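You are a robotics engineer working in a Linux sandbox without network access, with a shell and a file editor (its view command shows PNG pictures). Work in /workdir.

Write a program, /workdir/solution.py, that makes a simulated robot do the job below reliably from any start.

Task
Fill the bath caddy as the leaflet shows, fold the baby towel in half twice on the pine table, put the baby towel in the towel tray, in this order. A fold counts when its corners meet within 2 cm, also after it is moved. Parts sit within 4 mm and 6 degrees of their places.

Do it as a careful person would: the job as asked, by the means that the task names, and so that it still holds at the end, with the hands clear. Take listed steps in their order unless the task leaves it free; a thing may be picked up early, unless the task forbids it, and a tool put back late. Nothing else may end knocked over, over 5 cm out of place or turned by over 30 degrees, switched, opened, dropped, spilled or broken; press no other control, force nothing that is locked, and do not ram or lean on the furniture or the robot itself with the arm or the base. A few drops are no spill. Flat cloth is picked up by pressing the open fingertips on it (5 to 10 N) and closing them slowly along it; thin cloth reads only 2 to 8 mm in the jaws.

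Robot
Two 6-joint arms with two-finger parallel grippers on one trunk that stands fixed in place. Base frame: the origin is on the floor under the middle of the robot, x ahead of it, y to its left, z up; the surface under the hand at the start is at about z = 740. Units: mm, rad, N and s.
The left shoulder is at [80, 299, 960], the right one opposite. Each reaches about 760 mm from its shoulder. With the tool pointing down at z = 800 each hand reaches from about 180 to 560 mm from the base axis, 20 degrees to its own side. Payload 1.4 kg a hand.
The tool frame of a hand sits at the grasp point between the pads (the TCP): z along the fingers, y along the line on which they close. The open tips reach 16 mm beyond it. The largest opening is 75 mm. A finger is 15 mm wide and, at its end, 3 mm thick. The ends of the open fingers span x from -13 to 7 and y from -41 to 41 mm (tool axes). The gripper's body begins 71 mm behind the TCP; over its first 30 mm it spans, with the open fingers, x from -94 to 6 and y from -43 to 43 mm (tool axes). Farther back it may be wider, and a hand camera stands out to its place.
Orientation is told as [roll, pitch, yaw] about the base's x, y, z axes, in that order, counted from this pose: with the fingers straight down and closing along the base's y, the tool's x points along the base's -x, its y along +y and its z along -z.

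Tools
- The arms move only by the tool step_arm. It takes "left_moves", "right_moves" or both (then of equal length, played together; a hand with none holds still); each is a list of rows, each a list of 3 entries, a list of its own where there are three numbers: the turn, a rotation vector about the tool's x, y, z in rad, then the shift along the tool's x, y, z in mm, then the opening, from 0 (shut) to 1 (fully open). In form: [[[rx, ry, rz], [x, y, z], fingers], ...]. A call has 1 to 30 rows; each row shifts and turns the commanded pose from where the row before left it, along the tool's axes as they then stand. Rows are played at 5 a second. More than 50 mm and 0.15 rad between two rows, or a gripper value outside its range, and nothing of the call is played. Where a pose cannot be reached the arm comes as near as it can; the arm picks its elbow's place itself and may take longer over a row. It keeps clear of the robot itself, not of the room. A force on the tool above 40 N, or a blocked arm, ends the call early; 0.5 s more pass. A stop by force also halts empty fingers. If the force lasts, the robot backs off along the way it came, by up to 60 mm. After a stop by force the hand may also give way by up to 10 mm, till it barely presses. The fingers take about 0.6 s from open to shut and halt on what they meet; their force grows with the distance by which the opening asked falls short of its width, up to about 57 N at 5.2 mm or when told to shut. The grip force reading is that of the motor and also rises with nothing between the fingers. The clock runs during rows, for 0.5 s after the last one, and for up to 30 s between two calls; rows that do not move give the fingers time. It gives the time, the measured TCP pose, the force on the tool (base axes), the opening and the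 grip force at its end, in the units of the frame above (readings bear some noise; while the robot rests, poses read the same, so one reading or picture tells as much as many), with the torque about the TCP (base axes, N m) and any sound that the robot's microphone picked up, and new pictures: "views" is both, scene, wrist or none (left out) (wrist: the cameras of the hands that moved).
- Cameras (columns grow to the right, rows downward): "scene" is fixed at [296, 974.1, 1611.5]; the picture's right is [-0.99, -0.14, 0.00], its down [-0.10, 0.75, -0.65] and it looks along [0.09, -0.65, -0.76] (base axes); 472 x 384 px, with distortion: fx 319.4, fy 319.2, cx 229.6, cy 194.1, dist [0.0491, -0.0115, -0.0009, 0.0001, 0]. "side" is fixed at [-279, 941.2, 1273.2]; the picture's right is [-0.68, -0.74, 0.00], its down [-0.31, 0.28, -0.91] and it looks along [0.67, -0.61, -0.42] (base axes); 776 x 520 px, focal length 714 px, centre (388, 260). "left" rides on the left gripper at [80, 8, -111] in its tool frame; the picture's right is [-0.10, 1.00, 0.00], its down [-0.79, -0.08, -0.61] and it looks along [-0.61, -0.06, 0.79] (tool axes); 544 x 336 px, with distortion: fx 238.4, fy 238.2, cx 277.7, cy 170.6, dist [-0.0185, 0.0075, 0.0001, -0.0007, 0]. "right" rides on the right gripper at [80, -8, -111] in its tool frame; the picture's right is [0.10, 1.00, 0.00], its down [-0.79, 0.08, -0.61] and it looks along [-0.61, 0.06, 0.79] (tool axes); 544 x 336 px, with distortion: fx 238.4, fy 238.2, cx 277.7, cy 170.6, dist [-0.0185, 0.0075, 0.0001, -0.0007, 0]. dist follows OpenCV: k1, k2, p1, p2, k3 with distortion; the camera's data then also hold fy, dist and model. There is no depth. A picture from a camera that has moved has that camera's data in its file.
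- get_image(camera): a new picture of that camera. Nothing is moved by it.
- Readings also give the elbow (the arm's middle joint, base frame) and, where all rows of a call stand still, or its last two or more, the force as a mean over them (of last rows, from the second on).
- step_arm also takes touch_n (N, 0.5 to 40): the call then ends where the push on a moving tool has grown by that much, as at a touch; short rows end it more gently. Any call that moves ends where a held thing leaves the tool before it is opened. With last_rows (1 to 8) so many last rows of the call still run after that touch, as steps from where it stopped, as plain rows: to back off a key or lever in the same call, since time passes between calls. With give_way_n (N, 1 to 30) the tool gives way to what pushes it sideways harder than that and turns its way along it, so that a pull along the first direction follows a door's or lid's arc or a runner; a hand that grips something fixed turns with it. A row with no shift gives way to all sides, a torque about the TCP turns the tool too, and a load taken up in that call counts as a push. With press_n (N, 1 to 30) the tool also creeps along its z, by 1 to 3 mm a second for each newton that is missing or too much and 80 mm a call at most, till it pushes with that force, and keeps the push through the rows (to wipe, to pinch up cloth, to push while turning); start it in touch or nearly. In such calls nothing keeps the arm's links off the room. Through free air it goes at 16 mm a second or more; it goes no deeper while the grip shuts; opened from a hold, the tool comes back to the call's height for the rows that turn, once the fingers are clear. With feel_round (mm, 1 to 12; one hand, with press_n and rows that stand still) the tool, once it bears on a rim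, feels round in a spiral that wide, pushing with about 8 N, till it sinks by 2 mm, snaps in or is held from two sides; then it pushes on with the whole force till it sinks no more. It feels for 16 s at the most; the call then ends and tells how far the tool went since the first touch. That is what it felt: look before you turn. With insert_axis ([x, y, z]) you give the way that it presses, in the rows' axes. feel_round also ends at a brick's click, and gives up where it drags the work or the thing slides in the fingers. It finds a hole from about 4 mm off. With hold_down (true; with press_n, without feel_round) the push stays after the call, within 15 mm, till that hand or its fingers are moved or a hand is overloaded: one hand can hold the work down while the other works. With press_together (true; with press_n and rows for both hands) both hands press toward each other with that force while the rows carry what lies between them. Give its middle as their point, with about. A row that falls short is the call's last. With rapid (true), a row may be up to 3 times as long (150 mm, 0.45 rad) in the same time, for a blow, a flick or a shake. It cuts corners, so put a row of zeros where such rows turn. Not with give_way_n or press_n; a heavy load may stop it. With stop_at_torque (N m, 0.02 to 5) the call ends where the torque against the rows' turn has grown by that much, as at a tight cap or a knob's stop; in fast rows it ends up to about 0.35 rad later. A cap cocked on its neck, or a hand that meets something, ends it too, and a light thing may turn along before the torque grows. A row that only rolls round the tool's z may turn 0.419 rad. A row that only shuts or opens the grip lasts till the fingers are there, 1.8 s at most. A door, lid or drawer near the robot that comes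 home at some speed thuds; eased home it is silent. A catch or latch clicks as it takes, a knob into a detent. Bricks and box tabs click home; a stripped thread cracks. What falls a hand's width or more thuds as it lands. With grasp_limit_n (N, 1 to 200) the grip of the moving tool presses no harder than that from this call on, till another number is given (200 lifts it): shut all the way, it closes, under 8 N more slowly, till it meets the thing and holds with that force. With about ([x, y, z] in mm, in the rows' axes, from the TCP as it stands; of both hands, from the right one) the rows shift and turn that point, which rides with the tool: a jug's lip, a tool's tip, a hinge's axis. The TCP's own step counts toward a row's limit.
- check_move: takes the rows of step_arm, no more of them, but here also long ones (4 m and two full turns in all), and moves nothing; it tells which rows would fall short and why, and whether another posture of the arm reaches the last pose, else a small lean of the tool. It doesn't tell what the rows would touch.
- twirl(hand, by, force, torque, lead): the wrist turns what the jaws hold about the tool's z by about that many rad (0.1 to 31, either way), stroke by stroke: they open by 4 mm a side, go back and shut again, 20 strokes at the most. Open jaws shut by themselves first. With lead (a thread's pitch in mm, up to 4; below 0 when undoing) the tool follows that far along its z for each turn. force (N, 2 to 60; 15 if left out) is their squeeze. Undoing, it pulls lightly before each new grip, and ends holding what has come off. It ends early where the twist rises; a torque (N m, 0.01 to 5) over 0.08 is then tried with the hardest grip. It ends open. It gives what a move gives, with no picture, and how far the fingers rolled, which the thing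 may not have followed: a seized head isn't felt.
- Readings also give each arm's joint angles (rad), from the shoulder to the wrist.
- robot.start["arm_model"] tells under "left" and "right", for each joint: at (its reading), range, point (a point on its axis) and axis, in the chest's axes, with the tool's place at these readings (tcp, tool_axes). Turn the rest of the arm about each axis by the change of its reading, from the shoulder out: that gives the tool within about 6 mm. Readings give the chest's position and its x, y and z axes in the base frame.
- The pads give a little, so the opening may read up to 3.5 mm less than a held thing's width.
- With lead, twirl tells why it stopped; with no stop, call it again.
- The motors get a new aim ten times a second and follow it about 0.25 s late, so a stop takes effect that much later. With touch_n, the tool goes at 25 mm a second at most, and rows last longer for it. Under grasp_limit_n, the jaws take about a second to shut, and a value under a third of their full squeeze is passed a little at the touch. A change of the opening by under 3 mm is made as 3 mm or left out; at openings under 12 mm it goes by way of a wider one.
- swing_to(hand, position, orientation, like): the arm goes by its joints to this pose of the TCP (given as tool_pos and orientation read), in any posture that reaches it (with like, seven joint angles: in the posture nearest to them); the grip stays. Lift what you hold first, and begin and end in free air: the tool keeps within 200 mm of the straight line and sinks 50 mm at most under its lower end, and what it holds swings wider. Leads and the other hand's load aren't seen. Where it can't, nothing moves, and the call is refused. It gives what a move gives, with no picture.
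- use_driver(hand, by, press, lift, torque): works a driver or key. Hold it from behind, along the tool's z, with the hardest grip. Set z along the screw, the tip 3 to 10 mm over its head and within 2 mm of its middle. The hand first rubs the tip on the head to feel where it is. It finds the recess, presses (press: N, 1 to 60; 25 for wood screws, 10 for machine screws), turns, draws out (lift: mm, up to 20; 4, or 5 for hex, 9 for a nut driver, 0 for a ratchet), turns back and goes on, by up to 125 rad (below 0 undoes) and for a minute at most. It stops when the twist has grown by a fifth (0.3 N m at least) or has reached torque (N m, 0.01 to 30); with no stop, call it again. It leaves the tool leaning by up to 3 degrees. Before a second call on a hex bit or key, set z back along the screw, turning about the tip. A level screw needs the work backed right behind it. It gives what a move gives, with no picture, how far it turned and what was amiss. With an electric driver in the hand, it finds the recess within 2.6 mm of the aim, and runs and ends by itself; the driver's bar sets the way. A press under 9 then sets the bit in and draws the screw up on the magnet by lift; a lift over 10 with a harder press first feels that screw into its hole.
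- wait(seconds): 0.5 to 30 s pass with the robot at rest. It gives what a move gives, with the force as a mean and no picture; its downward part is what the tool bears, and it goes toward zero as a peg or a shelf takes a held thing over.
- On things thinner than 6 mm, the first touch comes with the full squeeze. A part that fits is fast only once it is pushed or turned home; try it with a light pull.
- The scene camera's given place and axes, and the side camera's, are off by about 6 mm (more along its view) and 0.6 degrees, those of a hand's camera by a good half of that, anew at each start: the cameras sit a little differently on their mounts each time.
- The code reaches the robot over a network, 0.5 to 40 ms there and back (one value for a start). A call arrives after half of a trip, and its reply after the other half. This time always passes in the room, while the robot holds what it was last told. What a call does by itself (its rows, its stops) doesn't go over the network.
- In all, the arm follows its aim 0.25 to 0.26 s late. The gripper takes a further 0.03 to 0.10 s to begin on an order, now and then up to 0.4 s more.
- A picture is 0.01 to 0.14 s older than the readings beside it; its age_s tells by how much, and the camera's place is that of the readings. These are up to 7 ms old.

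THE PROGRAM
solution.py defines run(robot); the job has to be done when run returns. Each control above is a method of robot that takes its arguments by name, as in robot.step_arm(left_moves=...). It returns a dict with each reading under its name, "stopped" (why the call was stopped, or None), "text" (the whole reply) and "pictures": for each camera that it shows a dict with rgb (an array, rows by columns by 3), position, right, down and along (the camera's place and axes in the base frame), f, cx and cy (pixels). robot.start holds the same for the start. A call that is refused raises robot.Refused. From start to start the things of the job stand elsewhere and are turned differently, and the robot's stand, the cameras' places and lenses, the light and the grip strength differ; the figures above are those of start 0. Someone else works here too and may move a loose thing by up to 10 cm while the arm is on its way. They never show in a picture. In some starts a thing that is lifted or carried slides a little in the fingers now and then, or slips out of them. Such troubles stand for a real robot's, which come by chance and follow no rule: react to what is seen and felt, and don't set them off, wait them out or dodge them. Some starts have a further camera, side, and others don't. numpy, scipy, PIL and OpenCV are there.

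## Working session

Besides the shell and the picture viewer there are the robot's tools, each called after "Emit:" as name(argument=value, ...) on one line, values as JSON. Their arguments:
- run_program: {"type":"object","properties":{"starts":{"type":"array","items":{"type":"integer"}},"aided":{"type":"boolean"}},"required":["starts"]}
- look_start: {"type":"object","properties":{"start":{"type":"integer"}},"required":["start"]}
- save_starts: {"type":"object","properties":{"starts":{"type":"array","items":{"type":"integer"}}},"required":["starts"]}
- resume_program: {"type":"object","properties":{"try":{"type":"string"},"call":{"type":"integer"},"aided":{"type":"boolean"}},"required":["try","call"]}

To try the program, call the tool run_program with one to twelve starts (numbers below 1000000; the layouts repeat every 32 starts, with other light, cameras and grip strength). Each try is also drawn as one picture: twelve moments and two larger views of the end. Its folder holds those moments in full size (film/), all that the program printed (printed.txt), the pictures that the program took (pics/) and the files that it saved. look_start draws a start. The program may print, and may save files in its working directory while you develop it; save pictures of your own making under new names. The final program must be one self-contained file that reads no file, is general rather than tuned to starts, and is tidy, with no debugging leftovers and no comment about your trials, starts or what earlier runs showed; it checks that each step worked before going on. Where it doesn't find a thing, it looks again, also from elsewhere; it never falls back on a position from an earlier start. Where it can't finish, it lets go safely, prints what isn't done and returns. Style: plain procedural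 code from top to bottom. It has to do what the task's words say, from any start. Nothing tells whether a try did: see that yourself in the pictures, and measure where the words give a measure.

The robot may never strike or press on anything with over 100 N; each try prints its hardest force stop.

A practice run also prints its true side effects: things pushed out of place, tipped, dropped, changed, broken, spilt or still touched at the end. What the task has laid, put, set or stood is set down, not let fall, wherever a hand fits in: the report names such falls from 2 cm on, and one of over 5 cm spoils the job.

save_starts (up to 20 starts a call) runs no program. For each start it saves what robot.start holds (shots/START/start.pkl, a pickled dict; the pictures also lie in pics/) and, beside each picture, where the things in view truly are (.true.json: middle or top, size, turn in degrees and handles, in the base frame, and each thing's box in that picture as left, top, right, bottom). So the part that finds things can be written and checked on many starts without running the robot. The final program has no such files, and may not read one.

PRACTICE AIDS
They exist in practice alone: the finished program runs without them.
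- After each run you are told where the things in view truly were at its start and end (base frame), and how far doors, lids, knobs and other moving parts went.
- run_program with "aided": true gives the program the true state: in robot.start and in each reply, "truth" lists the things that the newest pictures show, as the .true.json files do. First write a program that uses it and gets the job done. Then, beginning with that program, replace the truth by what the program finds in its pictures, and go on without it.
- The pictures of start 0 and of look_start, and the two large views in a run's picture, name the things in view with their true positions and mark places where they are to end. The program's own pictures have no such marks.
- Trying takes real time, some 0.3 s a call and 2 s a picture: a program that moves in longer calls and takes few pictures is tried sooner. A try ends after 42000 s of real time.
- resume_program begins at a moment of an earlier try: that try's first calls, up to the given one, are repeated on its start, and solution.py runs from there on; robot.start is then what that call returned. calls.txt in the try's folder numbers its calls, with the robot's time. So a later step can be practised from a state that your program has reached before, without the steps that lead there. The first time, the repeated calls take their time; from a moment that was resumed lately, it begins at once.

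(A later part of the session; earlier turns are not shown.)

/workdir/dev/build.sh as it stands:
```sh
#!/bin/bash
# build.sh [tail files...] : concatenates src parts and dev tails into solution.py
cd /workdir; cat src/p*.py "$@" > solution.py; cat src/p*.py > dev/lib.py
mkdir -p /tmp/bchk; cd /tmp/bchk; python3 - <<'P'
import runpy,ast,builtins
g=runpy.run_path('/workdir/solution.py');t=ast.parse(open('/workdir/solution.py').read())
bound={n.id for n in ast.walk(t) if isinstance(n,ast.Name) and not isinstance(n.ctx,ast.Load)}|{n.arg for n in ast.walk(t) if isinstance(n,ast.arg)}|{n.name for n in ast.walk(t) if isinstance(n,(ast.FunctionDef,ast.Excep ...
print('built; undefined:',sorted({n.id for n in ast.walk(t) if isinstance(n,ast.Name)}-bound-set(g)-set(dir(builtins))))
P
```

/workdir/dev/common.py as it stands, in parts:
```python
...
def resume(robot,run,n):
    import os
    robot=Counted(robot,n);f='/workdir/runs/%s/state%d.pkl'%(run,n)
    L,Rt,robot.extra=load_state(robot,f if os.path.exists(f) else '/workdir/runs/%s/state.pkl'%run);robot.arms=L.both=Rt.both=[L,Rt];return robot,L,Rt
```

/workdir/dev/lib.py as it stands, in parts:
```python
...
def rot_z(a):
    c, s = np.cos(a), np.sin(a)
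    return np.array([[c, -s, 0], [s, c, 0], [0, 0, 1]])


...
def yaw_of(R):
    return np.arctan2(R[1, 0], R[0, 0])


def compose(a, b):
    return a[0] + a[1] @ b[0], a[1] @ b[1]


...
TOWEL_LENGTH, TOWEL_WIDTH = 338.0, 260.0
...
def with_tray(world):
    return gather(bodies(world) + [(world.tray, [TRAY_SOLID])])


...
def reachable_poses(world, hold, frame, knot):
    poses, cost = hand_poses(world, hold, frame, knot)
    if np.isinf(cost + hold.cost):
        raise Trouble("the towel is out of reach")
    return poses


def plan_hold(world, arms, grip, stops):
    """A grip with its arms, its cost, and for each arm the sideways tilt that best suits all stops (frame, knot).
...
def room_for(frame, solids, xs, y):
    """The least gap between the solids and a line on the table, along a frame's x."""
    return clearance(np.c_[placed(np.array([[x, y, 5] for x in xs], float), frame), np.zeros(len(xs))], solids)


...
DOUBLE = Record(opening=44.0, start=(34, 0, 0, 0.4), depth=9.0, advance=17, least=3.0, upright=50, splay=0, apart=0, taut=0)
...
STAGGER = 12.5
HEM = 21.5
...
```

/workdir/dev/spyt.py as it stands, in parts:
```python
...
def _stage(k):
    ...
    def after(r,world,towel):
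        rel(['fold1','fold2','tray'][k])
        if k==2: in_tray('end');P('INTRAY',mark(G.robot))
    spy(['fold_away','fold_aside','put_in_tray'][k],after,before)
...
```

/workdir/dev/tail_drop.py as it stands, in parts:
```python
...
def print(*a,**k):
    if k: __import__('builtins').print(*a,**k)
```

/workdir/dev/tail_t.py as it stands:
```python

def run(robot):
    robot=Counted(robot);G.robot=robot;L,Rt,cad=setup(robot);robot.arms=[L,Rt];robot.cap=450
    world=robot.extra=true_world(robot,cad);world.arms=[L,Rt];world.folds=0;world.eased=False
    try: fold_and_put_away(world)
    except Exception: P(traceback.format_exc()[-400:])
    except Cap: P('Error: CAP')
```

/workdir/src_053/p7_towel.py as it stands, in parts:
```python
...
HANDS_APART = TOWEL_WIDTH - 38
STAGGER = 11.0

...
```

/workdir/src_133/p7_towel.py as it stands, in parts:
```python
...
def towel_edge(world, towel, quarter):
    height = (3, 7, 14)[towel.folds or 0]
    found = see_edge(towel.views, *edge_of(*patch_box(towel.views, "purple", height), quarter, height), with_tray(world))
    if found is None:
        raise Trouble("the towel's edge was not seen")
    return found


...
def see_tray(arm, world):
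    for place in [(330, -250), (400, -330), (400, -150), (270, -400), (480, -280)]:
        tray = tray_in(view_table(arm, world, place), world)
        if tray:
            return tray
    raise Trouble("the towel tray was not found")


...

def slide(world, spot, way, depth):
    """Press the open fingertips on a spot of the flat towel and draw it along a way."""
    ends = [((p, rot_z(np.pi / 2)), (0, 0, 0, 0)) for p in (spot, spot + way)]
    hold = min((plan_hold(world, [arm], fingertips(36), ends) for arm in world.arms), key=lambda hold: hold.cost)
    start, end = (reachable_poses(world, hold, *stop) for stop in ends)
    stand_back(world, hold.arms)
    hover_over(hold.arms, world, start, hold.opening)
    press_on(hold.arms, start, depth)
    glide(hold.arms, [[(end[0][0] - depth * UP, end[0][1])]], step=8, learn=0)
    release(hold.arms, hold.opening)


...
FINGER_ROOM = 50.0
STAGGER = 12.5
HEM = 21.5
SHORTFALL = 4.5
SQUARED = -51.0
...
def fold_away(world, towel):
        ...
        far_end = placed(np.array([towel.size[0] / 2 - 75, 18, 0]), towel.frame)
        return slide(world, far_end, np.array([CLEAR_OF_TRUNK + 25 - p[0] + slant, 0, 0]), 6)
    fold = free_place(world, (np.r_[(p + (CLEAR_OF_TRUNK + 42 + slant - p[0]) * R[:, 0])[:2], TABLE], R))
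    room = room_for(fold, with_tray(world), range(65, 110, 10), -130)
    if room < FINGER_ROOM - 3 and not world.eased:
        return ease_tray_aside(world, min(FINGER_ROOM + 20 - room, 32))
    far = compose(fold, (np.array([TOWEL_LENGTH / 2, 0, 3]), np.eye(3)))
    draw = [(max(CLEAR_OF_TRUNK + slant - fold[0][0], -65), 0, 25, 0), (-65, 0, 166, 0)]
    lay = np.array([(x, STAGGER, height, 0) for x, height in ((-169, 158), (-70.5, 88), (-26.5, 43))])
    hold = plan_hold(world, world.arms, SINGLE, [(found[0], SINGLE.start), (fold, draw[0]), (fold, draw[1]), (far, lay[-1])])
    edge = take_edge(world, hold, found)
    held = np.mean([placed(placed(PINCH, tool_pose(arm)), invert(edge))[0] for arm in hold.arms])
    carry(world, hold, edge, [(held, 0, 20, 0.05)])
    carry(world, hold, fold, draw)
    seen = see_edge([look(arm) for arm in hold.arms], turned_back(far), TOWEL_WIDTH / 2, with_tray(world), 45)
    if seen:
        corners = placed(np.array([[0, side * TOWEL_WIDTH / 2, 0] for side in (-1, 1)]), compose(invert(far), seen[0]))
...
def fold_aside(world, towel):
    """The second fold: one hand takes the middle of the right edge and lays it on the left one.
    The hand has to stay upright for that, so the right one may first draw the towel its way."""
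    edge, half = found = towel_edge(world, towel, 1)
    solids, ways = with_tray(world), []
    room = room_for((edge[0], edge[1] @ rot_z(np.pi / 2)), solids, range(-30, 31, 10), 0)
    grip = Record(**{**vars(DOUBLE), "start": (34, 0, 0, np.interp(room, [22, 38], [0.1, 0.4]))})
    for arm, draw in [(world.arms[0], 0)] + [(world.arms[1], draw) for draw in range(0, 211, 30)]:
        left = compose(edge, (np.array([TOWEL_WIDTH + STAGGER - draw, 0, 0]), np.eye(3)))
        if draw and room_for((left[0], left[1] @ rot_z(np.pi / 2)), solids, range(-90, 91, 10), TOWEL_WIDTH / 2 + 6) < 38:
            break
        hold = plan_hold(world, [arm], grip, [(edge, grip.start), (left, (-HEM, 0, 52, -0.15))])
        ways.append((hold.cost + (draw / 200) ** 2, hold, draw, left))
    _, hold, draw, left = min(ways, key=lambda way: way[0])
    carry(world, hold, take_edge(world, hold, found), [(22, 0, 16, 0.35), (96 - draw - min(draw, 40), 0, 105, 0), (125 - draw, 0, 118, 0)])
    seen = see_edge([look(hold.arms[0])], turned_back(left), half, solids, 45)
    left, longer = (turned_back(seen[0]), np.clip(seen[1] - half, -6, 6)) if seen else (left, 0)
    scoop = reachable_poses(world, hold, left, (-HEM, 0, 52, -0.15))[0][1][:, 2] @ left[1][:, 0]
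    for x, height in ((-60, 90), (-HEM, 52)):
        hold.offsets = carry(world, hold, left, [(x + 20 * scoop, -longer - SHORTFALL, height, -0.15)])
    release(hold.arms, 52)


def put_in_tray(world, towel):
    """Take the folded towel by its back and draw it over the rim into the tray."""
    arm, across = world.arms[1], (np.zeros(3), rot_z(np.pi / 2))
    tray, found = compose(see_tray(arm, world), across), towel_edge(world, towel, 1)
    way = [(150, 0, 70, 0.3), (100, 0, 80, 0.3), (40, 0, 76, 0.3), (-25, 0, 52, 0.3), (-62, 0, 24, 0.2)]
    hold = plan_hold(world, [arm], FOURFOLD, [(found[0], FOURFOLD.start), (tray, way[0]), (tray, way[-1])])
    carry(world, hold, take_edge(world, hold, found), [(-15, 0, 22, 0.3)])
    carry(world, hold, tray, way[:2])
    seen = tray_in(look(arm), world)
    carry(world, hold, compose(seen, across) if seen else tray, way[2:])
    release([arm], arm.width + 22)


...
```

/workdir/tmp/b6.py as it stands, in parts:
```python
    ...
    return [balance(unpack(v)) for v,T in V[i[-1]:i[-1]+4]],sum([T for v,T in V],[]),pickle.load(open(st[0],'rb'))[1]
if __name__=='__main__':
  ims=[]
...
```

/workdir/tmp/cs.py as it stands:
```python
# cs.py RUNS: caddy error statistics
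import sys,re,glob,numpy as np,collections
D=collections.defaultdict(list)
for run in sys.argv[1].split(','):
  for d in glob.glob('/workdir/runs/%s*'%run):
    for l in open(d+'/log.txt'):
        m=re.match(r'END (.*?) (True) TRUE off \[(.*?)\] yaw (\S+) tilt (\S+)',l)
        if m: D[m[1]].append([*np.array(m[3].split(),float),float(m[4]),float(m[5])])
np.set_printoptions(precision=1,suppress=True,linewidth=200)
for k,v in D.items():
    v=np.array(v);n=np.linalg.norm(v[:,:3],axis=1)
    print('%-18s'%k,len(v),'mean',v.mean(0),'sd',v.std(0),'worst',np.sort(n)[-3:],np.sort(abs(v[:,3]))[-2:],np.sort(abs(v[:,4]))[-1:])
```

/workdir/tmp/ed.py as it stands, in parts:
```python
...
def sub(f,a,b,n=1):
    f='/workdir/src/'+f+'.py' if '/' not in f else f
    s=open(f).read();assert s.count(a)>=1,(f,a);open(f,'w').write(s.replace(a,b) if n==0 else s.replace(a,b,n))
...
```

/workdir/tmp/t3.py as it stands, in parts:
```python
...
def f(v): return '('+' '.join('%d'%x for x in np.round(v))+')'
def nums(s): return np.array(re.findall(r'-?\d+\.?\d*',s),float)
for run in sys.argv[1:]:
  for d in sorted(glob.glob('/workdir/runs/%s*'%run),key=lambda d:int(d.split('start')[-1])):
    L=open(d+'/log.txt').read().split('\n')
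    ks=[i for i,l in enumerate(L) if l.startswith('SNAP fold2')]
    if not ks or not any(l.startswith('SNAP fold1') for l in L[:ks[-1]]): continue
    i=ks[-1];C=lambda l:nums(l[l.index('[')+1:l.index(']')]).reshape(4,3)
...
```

```bash
cd /workdir/tmp; cat > u1.py <<'E'
# u1.py RUNS: fold-1 covariates
import sys,re,glob,numpy as np
def f(v): return '('+' '.join('%d'%x for x in np.round(v))+')'
def nums(s): return np.array(re.findall(r'-?\d+\.?\d*',s),float)
C=lambda l:nums(l[l.index('[')+1:l.index(']')]).reshape(4,3)
for run in sys.argv[1:]:
  for d in sorted(glob.glob('/workdir/runs/%s*'%run),key=lambda d:int(d.split('start')[-1])):
    L=open(d+'/log.txt').read().split('\n')
    ks=[i for i,l in enumerate(L) if l.startswith('SNAP fold1')]
    if not ks: continue
    i=ks[-1];c1=C(L[i]);e=c1[3]-c1[2];a=np.arctan2(e[1],e[0])-np.pi/2;R=np.array([[np.cos(a),-np.sin(a),0],[np.sin(a),np.cos(a),0],[0,0,1]])
    if abs((c1[0]-c1[3])[0])>100: continue
    j=max(k for k in range(i) if L[k].startswith('STAGE'));B=L[j:i]
    g=next(l for l in B if l.startswith(' GRIP'));n=nums(g);sn=[C(l) for l in B if l.startswith('SNAP')]
    tr=sum(l.startswith('TROUBLE') and 'caught' in l for l in L[:i]);lev=sum(l.startswith('LEVER') for l in L[:i])
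    ed=[l for l in B if l.startswith(' EDGE')];mv=nums(ed[-1][ed[-1].index('moved'):])[:2] if 'moved' in ed[-1] else [99,99]
    yw=[float(re.search(r'yaw (\S+)',l)[1]) if 'yaw' in l else 0 for l in ed]
    k=sn[-1]
    print(d.split('/')[-1].replace('_start',' '),'T%dL%dS%d'%(tr,lev,len(ks)-1),'w',n[1],n[2],'p',f(n[7:9]),f(n[12:14]),'far',f(mv),'%.1f'%(yw[-1]-yw[0]),'k',f((k[0]-k[3])@R),f((k[1]-k[2])@R),'e',f(((c1[0]-c1[3])@R)[:2]),f(((c1[1]-c1[2])@R)[:2]))
E
python3 u1.py 118 119 130 131
```

```text
118 32 T0L0S0 w 2.5 2.2 p (-4 2) (-1 0) far (-11 -3) 1.1 k (-28 9 39) (-23 20 46) e (-6 9) (9 16)
118 39 T0L0S0 w 3.3 1.9 p (-4 2) (-2 0) far (-11 9) -1.0 k (-27 10 39) (-26 19 45) e (-8 9) (4 14)
118 41 T0L0S0 w 2.4 2.2 p (-1 2) (-4 -4) far (-7 2) 0.5 k (-27 6 43) (-26 24 34) e (-5 8) (1 18)
118 42 T0L0S0 w 5.6 2.5 p (-6 2) (0 -1) far (-10 7) -1.4 k (-26 11 36) (-28 13 48) e (-9 9) (1 14)
118 45 T0L0S0 w 2.8 2.8 p (-3 3) (0 -2) far (-12 -3) 1.4 k (-25 6 39) (-24 24 50) e (0 7) (8 13)
118 46 T0L0S1 w 3.4 1.9 p (-2 3) (-2 -3) far (-10 6) 0.8 k (-28 9 41) (-27 28 40) e (-2 10) (6 22)
118 48 T0L0S2 w 2.3 2.1 p (-2 1) (-2 -3) far (-8 3) 0.4 k (-26 12 36) (-24 28 41) e (-9 11) (6 19)
118 50 T0L0S2 w 3.7 2.4 p (-5 2) (-2 -2) far (-9 5) -2.1 k (-25 11 39) (-26 26 46) e (-7 11) (5 20)
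118 55 T0L0S1 w 2.4 2.1 p (-3 1) (-3 -1) far (-10 -1) 1.4 k (-29 12 37) (-25 20 46) e (-8 7) (4 10)
118 57 T0L0S2 w 2.8 2.9 p (-3 1) (0 -1) far (5 -3) 0.7 k (-36 1 46) (-34 17 33) e (3 7) (20 18)
118 59 T0L0S1 w 3.9 2.4 p (-4 2) (-1 -3) far (-8 3) 0.3 k (-24 10 36) (-27 23 39) e (-6 7) (1 14)
118 63 T0L0S0 w 2.3 1.9 p (-5 0) (-1 -3) far (-8 -1) 0.9 k (-28 11 37) (-23 19 45) e (-7 9) (6 14)
119 29 T0L0S0 w 3.4 2.6 p (-2 2) (-3 -2) far (-11 1) -0.2 k (-28 4 41) (-25 16 49) e (-4 8) (9 16)
119 36 T0L0S1 w 3.1 2.2 p (1 -2) (-2 -3) far (0 -14) 2.8 k (-43 14 44) (-38 30 45) e (-41 7) (3 31)
119 51 T1L0S1 w 2.7 2.7 p (-3 2) (-4 2) far (-6 2) 0.0 k (-22 2 44) (-25 19 55) e (-2 9) (14 15)
119 54 T0L0S0 w 2.4 2.6 p (-4 2) (-2 0) far (-10 -1) 0.2 k (-27 1 38) (-29 20 49) e (-5 2) (3 8)
119 71 T1L0S0 w 2.5 2.2 p (-4 2) (-7 2) far (-5 3) -1.4 k (-25 13 52) (-27 19 50) e (0 12) (19 17)
119 72 T0L0S1 w 3.6 2.3 p (-1 1) (-1 -2) far (-10 0) -1.4 k (-27 7 37) (-28 23 50) e (-8 13) (10 22)
119 75 T0L0S0 w 2.3 2.6 p (-3 1) (-1 -3) far (-9 2) 0.8 k (-24 6 41) (-22 22 47) e (-5 10) (6 18)
119 79 T0L0S2 w 2.3 2.6 p (-3 2) (-1 -1) far (-8 -8) 1.1 k (-27 1 38) (-22 16 47) e (-10 13) (6 19)
119 84 T0L0S0 w 2.6 2.3 p (-2 0) (0 -6) far (-8 -6) 2.1 k (-27 11 37) (-26 23 50) e (-6 8) (6 14)
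119 87 T0L0S1 w 2.4 2.5 p (-4 1) (-2 -3) far (-10 -3) 0.1 k (-29 5 37) (-23 24 47) e (-10 8) (6 16)
130 99 T0L0S0 w 2.4 2.9 p (-2 2) (-3 -3) far (-8 1) 0.5 k (-27 8 38) (-21 23 49) e (-3 10) (10 15)
130 100 T0L1S1 w 2.9 2.1 p (-2 2) (-1 -4) far (-11 -10) 2.2 k (-23 4 39) (-23 25 47) e (-4 14) (10 21)
130 101 T0L3S0 w 2.5 2.5 p (-2 0) (-2 -2) far (-6 -1) -0.3 k (-26 3 37) (-26 19 50) e (-6 8) (2 11)
130 103 T0L0S0 w 4.5 2.6 p (-3 0) (-1 -3) far (-11 0) 1.1 k (-25 12 36) (-24 22 50) e (-7 10) (4 14)
130 104 T0L0S1 w 3.7 3.1 p (-2 2) (-2 0) far (-13 -6) 0.2 k (-25 10 38) (-19 20 48) e (-2 9) (8 15)
130 115 T0L0S0 w 3.5 2.0 p (-1 1) (-3 -3) far (-12 1) 0.1 k (-25 11 37) (-26 22 49) e (-5 17) (19 32)
130 116 T0L0S0 w 2.4 2.7 p (0 2) (-4 -2) far (-10 -7) 2.3 k (-22 7 35) (-24 21 50) e (-4 8) (7 18)
130 119 T0L0S1 w 3.0 2.5 p (-4 2) (0 0) far (-12 -6) 0.8 k (-25 3 38) (-27 15 47) e (-3 10) (11 16)
130 129 T0L1S0 w 2.5 2.6 p (-4 2) (-2 -3) far (-8 -4) 0.3 k (-25 12 36) (-23 24 49) e (-7 12) (8 21)
130 133 T0L3S0 w 3.8 2.4 p (-4 2) (0 -2) far (-8 -3) -0.2 k (-25 9 34) (-26 22 51) e (-4 11) (9 20)
131 97 T0L2S0 w 2.5 2.3 p (0 -1) (-1 -1) far (-10 3) -0.3 k (-27 13 38) (-27 20 46) e (-7 12) (11 17)
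131 161 T0L1S0 w 2.4 2.7 p (-2 0) (0 -3) far (0 26) -4.4 k (-46 16 39) (-43 18 31) e (-22 13) (6 18)
131 165 T0L1S0 w 3.2 2.2 p (-3 1) (0 0) far (-10 -10) 1.7 k (-28 9 39) (-23 21 49) e (-9 14) (14 19)
131 193 T0L2S0 w 2.4 2.0 p (-2 0) (-2 -1) far (-12 -8) 0.6 k (-27 11 36) (-20 29 46) e (-8 14) (17 22)
131 225 T0L1S0 w 3.4 2.7 p (-2 1) (-1 -2) far (-13 -2) 0.6 k (-25 13 37) (-23 19 47) e (-8 15) (9 19)
```

```bash
cd /workdir/tmp; cat > u2.py <<'E'
# u2.py RUN_START...: fold-2 reach versus draw
import sys,re,pickle;sys.path.insert(0,'../dev')
from lib import *
def nums(s): return np.array(re.findall(r'-?\d+\.?\d*',s),float)
def load(rs,tag='STAGE 1'):
    d='/workdir/runs/'+rs.replace('_','_start');L=open(d+'/log.txt').read().split('\n')
    i=max(k for k,l in enumerate(L) if l.startswith(tag));n=int(L[i].split()[2])
    A,w=pickle.load(open(d+'/state%d.pkl'%n,'rb'));w.arms=[Record(**a) for a in A]
    for a in w.arms: a.both=w.arms
    e=nums(next(l for l in L[i:] if l.startswith(' EDGE')));return w,(np.array([e[1],e[2],747]),rot_z(np.radians(e[3])+np.pi/2))
if __name__=='__main__':
  for rs in sys.argv[1:]:
    w,edge=load(rs);solids=with_tray(w);o=[]
    for arm,draw in [(w.arms[0],0)]+[(w.arms[1],d) for d in (110,130,150,170,190,210)]:
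        left=compose(edge,(np.array([TOWEL_WIDTH+STAGGER-draw,0,0]),np.eye(3)))
        room=room_for((left[0],left[1]@rot_z(np.pi/2)),solids,range(-90,91,10),TOWEL_WIDTH/2+6)
        hold=plan_hold(w,[arm],DOUBLE,[(edge,DOUBLE.start),(left,(-HEM,0,52,-.15))])
        sc=reachable_poses(w,hold,left,(-HEM,0,52,-.15))[0][1][:,2]@left[1][:,0] if hold.cost<1e9 else 9
        o.append('%d:r%d s%d c%.1f'%(draw,room,sc*100,hold.cost))
    print(rs,edge[0][:2].round(),w.tray[0][:2].round(),round(np.degrees(yaw_of(w.tray[1]))),w.eased,' | '.join(o))
E
python3 u2.py 118_39 118_63 119_51 119_54 119_71 119_72 130_103 130_104 130_115 118_32 118_45 119_79
```

```text
118_39 [367. -35.] [ 416. -209.] -21 False 0:r109 s-14 c3.8 | 110:r77 s14 c1.8 | 130:r57 s4 c1.2 | 150:r37 s0 c0.7 | 170:r17 s-4 c0.3 | 190:r-2 s-9 c0.1 | 210:r-12 s-14 c0.0
118_63 [395. -18.] [ 558. -210.] 30 False 0:r122 s-14 c7.7 | 110:r130 s19 c3.3 | 130:r121 s14 c2.4 | 150:r103 s9 c1.8 | 170:r85 s4 c1.2 | 190:r67 s0 c0.8 | 210:r49 s-4 c0.4
119_51 [407. -76.] [ 539. -228.] -14 True 0:r145 s-12 c17.9 | 110:r61 s9 c1.8 | 130:r41 s9 c1.3 | 150:r21 s0 c0.8 | 170:r1 s-4 c0.4 | 190:r-12 s-9 c0.2 | 210:r-12 s-9 c0.0
119_54 [368. -48.] [ 524. -168.] 20 False 0:r104 s-14 c5.4 | 110:r66 s9 c1.7 | 130:r48 s4 c1.1 | 150:r29 s0 c0.6 | 170:r10 s-4 c0.3 | 190:r-8 s-9 c0.1 | 210:r-12 s-14 c0.0
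119_71 [369. -32.] [ 415. -207.] -20 False 0:r110 s-9 c3.9 | 110:r79 s14 c2.0 | 130:r59 s9 c1.3 | 150:r39 s4 c0.8 | 170:r19 s-4 c0.4 | 190:r0 s-4 c0.2 | 210:r-12 s-9 c0.0
119_72 [420. -21.] [ 472. -191.] -10 True 0:r144 s-14 c7.7 | 110:r85 s24 c4.1 | 130:r65 s19 c3.2 | 150:r45 s14 c2.4 | 170:r25 s9 c1.7 | 190:r5 s4 c1.3 | 210:r-12 s0 c0.8
130_103 [368. -29.] [ 418. -207.] -20 False 0:r107 s-14 c3.5 | 110:r82 s14 c2.1 | 130:r62 s9 c1.4 | 150:r42 s4 c0.9 | 170:r22 s0 c0.5 | 190:r2 s-4 c0.2 | 210:r-12 s-9 c0.0
130_104 [392. -27.] [ 480. -196.] -10 True 0:r119 s-14 c5.9 | 110:r86 s14 c2.6 | 130:r66 s9 c1.9 | 150:r46 s4 c1.3 | 170:r26 s0 c0.8 | 190:r6 s-4 c0.4 | 210:r-12 s-9 c0.2
130_115 [377. -79.] [ 541. -218.] -14 False 0:r117 s-13 c14.8 | 110:r48 s4 c0.9 | 130:r28 s0 c0.5 | 150:r8 s-4 c0.2 | 170:r-11 s-9 c0.0 | 190:r-12 s-14 c0.0 | 210:r-12 s-14 c0.0
118_32 [376. -95.] [ 485. -244.] 12 False 0:r106 s-12 c20.7 | 110:r87 s0 c0.6 | 130:r67 s-4 c0.3 | 150:r47 s-9 c0.2 | 170:r28 s-9 c0.0 | 190:r8 s-14 c0.0 | 210:r-11 s-14 c0.0
118_45 [373. -89.] [ 506. -244.] -16 False 0:r107 s0 c17.9 | 110:r66 s0 c0.6 | 130:r46 s-4 c0.3 | 150:r26 s-9 c0.1 | 170:r6 s-14 c0.0 | 190:r-12 s-14 c0.0 | 210:r-12 s-14 c0.0
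119_79 [362. -70.] [ 407. -223.] 6 True 0:r105 s-14 c8.3 | 110:r78 s4 c0.9 | 130:r58 s0 c0.5 | 150:r38 s-4 c0.2 | 170:r18 s-9 c0.0 | 190:r-1 s-14 c0.0 | 210:r-12 s-14 c0.0
```

```bash
cd /workdir; for r in runs/11[89]* runs/13[013]*; do echo "$(basename $r): $(cut -c1-110 $r/printed.txt | grep -v '^The caddy is filled' | sed 's/stopped in row [0-9]* //' | sort | uniq -c | sort -rn | head -3 | tr '\n' ';' | tr -s ' ')"; done | grep -v ': $'
```

```text
118_start46:  1 While pressing on the towel: (right hand): the force on the tool passed its limit at 42 N (th;
119_start33:  1 While handling the towel: (left hand): the force on the tool passed its limit at 42 N (the re; 1 Stopped, because the towel lies crumpled. Not done: the towel is not folded twice; the towel is not in the tra;
119_start36:  1 Stopped, because the towel lies crumpled. Not done: the towel is not folded twice; the towel is not in the tra;
119_start37:  1 While lowering the towel: the arms fell short of their goal; 1 While handling the towel: the arms fell short of their goal; 1 Stopped, because the towel lies crumpled. Not done: the towel is not folded twice; the towel is not in the tra;
119_start51:  1 While moving the cream jar: (left hand): the held thing left the tool; the commanded pose is ; 1 While handling the towel: the towel's edge was not caught;
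119_start71:  1 While moving the soap: (left hand): the held thing left the tool; the commanded pose is now t; 1 While handling the towel: the towel's edge was not caught;
119_start72:  2 While moving the soap: the hand did not get to its goal;
119_start75:  1 While working the jaws: (left hand): the force on the tool passed its limit at 48 N (the read;
119_start84:  1 While moving the hairbrush: (left hand): the held thing left the tool; the commanded pose is ; 1 While handling the towel: the arms fell short of their goal; 1 Stopped, because the towel lies crumpled. Not done: the towel is not in the tray.;
130_start100:  1 While freeing the towel: the arms fell short of their goal;
130_start101:  3 While moving the duck: (left hand): the held thing left the tool; the commanded pose is now t; 1 While freeing the towel: (left hand): the force on the tool passed its limit at 40 N (the rea;
130_start114:  1 While moving the hairbrush: it did not go into its place; 1 Stopped, because the hairbrush was not found. Not done: the hairbrush is not in its place in the caddy; the th;
130_start119:  1 While moving the shampoo bottle: the hand did not get to its goal; 1 While getting clear: (left hand): the held thing left the tool; the commanded pose is now the;
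130_start133:  1 While freeing the towel: (left hand): the force on the tool passed its limit at 40 N (the rea;
130_start97:  2 While freeing the towel: (left hand): the held thing left the tool; the commanded pose is now; 2 While freeing the towel: (left hand): the force on the tool passed its limit at 45 N (the rea; 1 Stopped, because the towel's hem is caught. Not done: the first divider is not in its place in the caddy; the ;
131_start193:  1 While handling the towel: the cloth was not pinched up; 1 While handling the towel: the arms fell short of their goal;
131_start197:  1 While handling the towel: the arms fell short of their goal; 1 While handling the towel: (left hand): the force on the tool passed its limit at 40 N (the re; 1 Stopped, because the towel lies crumpled. Not done: the first divider is not in its place in the caddy; the se;
131_start97:  1 While handling the towel: the arms fell short of their goal; 1 While handling the towel: (left hand): the held thing left the tool; the commanded pose is no;
```

```bash
cd /workdir/tmp; cat ed.py; sed -n 280,292p ../src/p7_towel.py; awk '/^STAGE 2/,0' ../runs/119_start84/log.txt | cut -c1-200 | head -20
```

```text
import re
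def sub(f,a,b,n=1):
    f='/workdir/src/'+f+'.py' if '/' not in f else f
    s=open(f).read();assert s.count(a)>=1,(f,a);open(f,'w').write(s.replace(a,b) if n==0 else s.replace(a,b,n))
def subdef(f,name,new):
    f='/workdir/src/'+f+'.py' if '/' not in f else f
    s=open(f).read();a=s.index('def %s('%name);m=re.search(r'\n\n\n',s[a:]);b=a+m.start() if m else len(s.rstrip('\n'))
    open(f,'w').write(s[:a]+new.strip('\n')+s[b:] if new.strip() else s[:a]+s[b:].lstrip('\n'))
def take_edge(world, hold, found):
    """Look at an edge of the towel from close by and grip it. Gives its frame."""
    stand_back(world, hold.arms)
    hover_over(hold.arms, world, reachable_poses(world, hold, found[0], hold.start), hold.opening)
    views = [look(arm) for arm in hold.arms]
    close = see_edge(views, *found, with_tray(world), 20)
    if close is None or np.linalg.norm(close[0][0] - found[0][0]) > 15:
        raise Trouble("the towel is not where it was")
    if hold.apart:
        hold.offsets = [corner_offset(view, close[0], arm.side, with_tray(world)) for arm, view in zip(hold.arms, views)]
    else:
        tray_in(views[0], world)
    poses, inward = reachable_poses(world, hold, close[0], hold.start), close[0][1][:, 0]
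STAGE 2 925
TRAY 929 [ 533.9 -409.3] yaw 28.2 (array([  1.9, -11.3]), np.float64(0.2))
 EDGE 929 [ 393.3 -118.3] yaw 3.1 half 88.3 moved [ 4.1 -0.6] true []
 EDGE 935 [ 398.3 -120.9] yaw 2.3 half 88.4 moved [-2.8 -4.9] true []
TRAY none 935
 GRIP 938 [8.7] [-0.25] r s0.30 d c3.3 [('r', array([-1.2, -3. ,  2. ]), array([23.6, 29.6]))]
SNAP grip 939 [470  25 750 475  25 757 476  13 761 475  17 743] 776.0 0.25
 CARRY 940 [('r', 8.6, array([ 2. ,  1.2, -1.5]), array([23.6, 29.6]))]
SNAP carry 941 [467 -20 751 472 -20 757 472 -32 762 472 -27 743] 780.0 0.25
 CARRY 942 [('r', 8.2, array([7.6, 1.4, 9. ]), array([ 8.3, 36.9]))]
SNAP carry 943 [ 542 -223  747  546 -220  753  551 -230  760  549 -232  743] 847.0 0.18
TRAY none 945
 CARRY 946 [('r', 7.9, array([15.1,  5. , 12.2]), array([26.4,  3.2]))]
SNAP carry 947 [ 602 -326  754  607 -322  761  614 -334  765  609 -333  747] 794.0 0.25
 pre 947
REGAIN 949 right None [  0.5 -63.1 168.6 -69.3 -33.5   5. ]
TROUBLE 950 the arms fell short of their goal
SNAP trouble 951 [ 599 -322  754  605 -318  760  612 -330  765  607 -330  747] 786.0 0.27
 pre 951
SNAP after 955 [ 599 -322  754  605 -318  760  612 -330  765  607 -330  747] 786.0 0.27
```

```bash
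cd /workdir/tmp; cat > e_134.py <<'E'
from ed import *
sub('p7_towel','''def slide(world, spot, way, depth):
    """Press the open fingertips on a spot of the flat towel and draw it along a way."""
    ends = [((p, rot_z(np.pi / 2)), (0, 0, 0, 0)) for p in (spot, spot + way)]''','''def slide(world, spot, way, depth, height=0):
    """Press the open fingertips on a spot of the towel and draw it along a way."""
    ends = [((p, rot_z(np.pi / 2)), (0, 0, height, 0)) for p in (spot, spot + way)]''')
sub('p7_towel','''    for arm, draw in [(world.arms[0], 0)] + [(world.arms[1], draw) for draw in range(0, 211, 30)]:
        left = compose(edge, (np.array([TOWEL_WIDTH + STAGGER - draw, 0, 0]), np.eye(3)))
        if draw and room_for((left[0], left[1] @ rot_z(np.pi / 2)), solids, range(-90, 91, 10), TOWEL_WIDTH / 2 + 6) < 38:
            break
        hold = plan_hold(world, [arm], grip, [(edge, grip.start), (left, (-HEM, 0, 52, -0.15))])
        ways.append((hold.cost + (draw / 200) ** 2, hold, draw, left))''','''    for arm, draw in [(world.arms[0], 0)] + [(world.arms[1], draw) for draw in range(0, 221, 10)]:
        left = compose(edge, (np.array([TOWEL_WIDTH + STAGGER - draw, 0, 0]), np.eye(3)))
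        room = room_for((left[0], left[1] @ rot_z(np.pi / 2)), solids, range(-90, 91, 10), TOWEL_WIDTH / 2 + 6)
        if draw and room < 16:
            break
        hold = plan_hold(world, [arm], grip, [(edge, grip.start), (left, (-HEM, 0, 52, -0.15))])
        ways.append((hold.cost + (draw / 400) ** 2 + 0.2 * (room < 38), hold, draw, left))''')
sub('p7_towel','''    tray, found = compose(see_tray(arm, world), across), towel_edge(world, towel, 1)
''','''    tray, found = compose(see_tray(arm, world), across), towel_edge(world, towel, 1)
    room = room_for(compose(found[0], across), with_tray(world), range(-30, 31, 10), 0)
    if room < 28:
        return slide(world, towel.frame[0], (52 - room) * towel.frame[1][:, 1], 9, 28)
''')
sub('p7_towel','STAGGER = 12.5','STAGGER = 11.0')
sub('p7_towel','(-70.5, 88), (-26.5, 43)','(-71.5, 88), (-27.5, 43)')
sub('p7_towel','SHORTFALL = 4.5','SHORTFALL = 4.0')
E
python3 e_134.py; cd ..; sed -i 's/if k==2: in_tray/if k==2 and G.t: in_tray/' dev/spyt.py; dev/build.sh dev/common.py dev/spy.py dev/spyt.py dev/tail_t.py
```

```text
built; undefined: ['RESUME']
```

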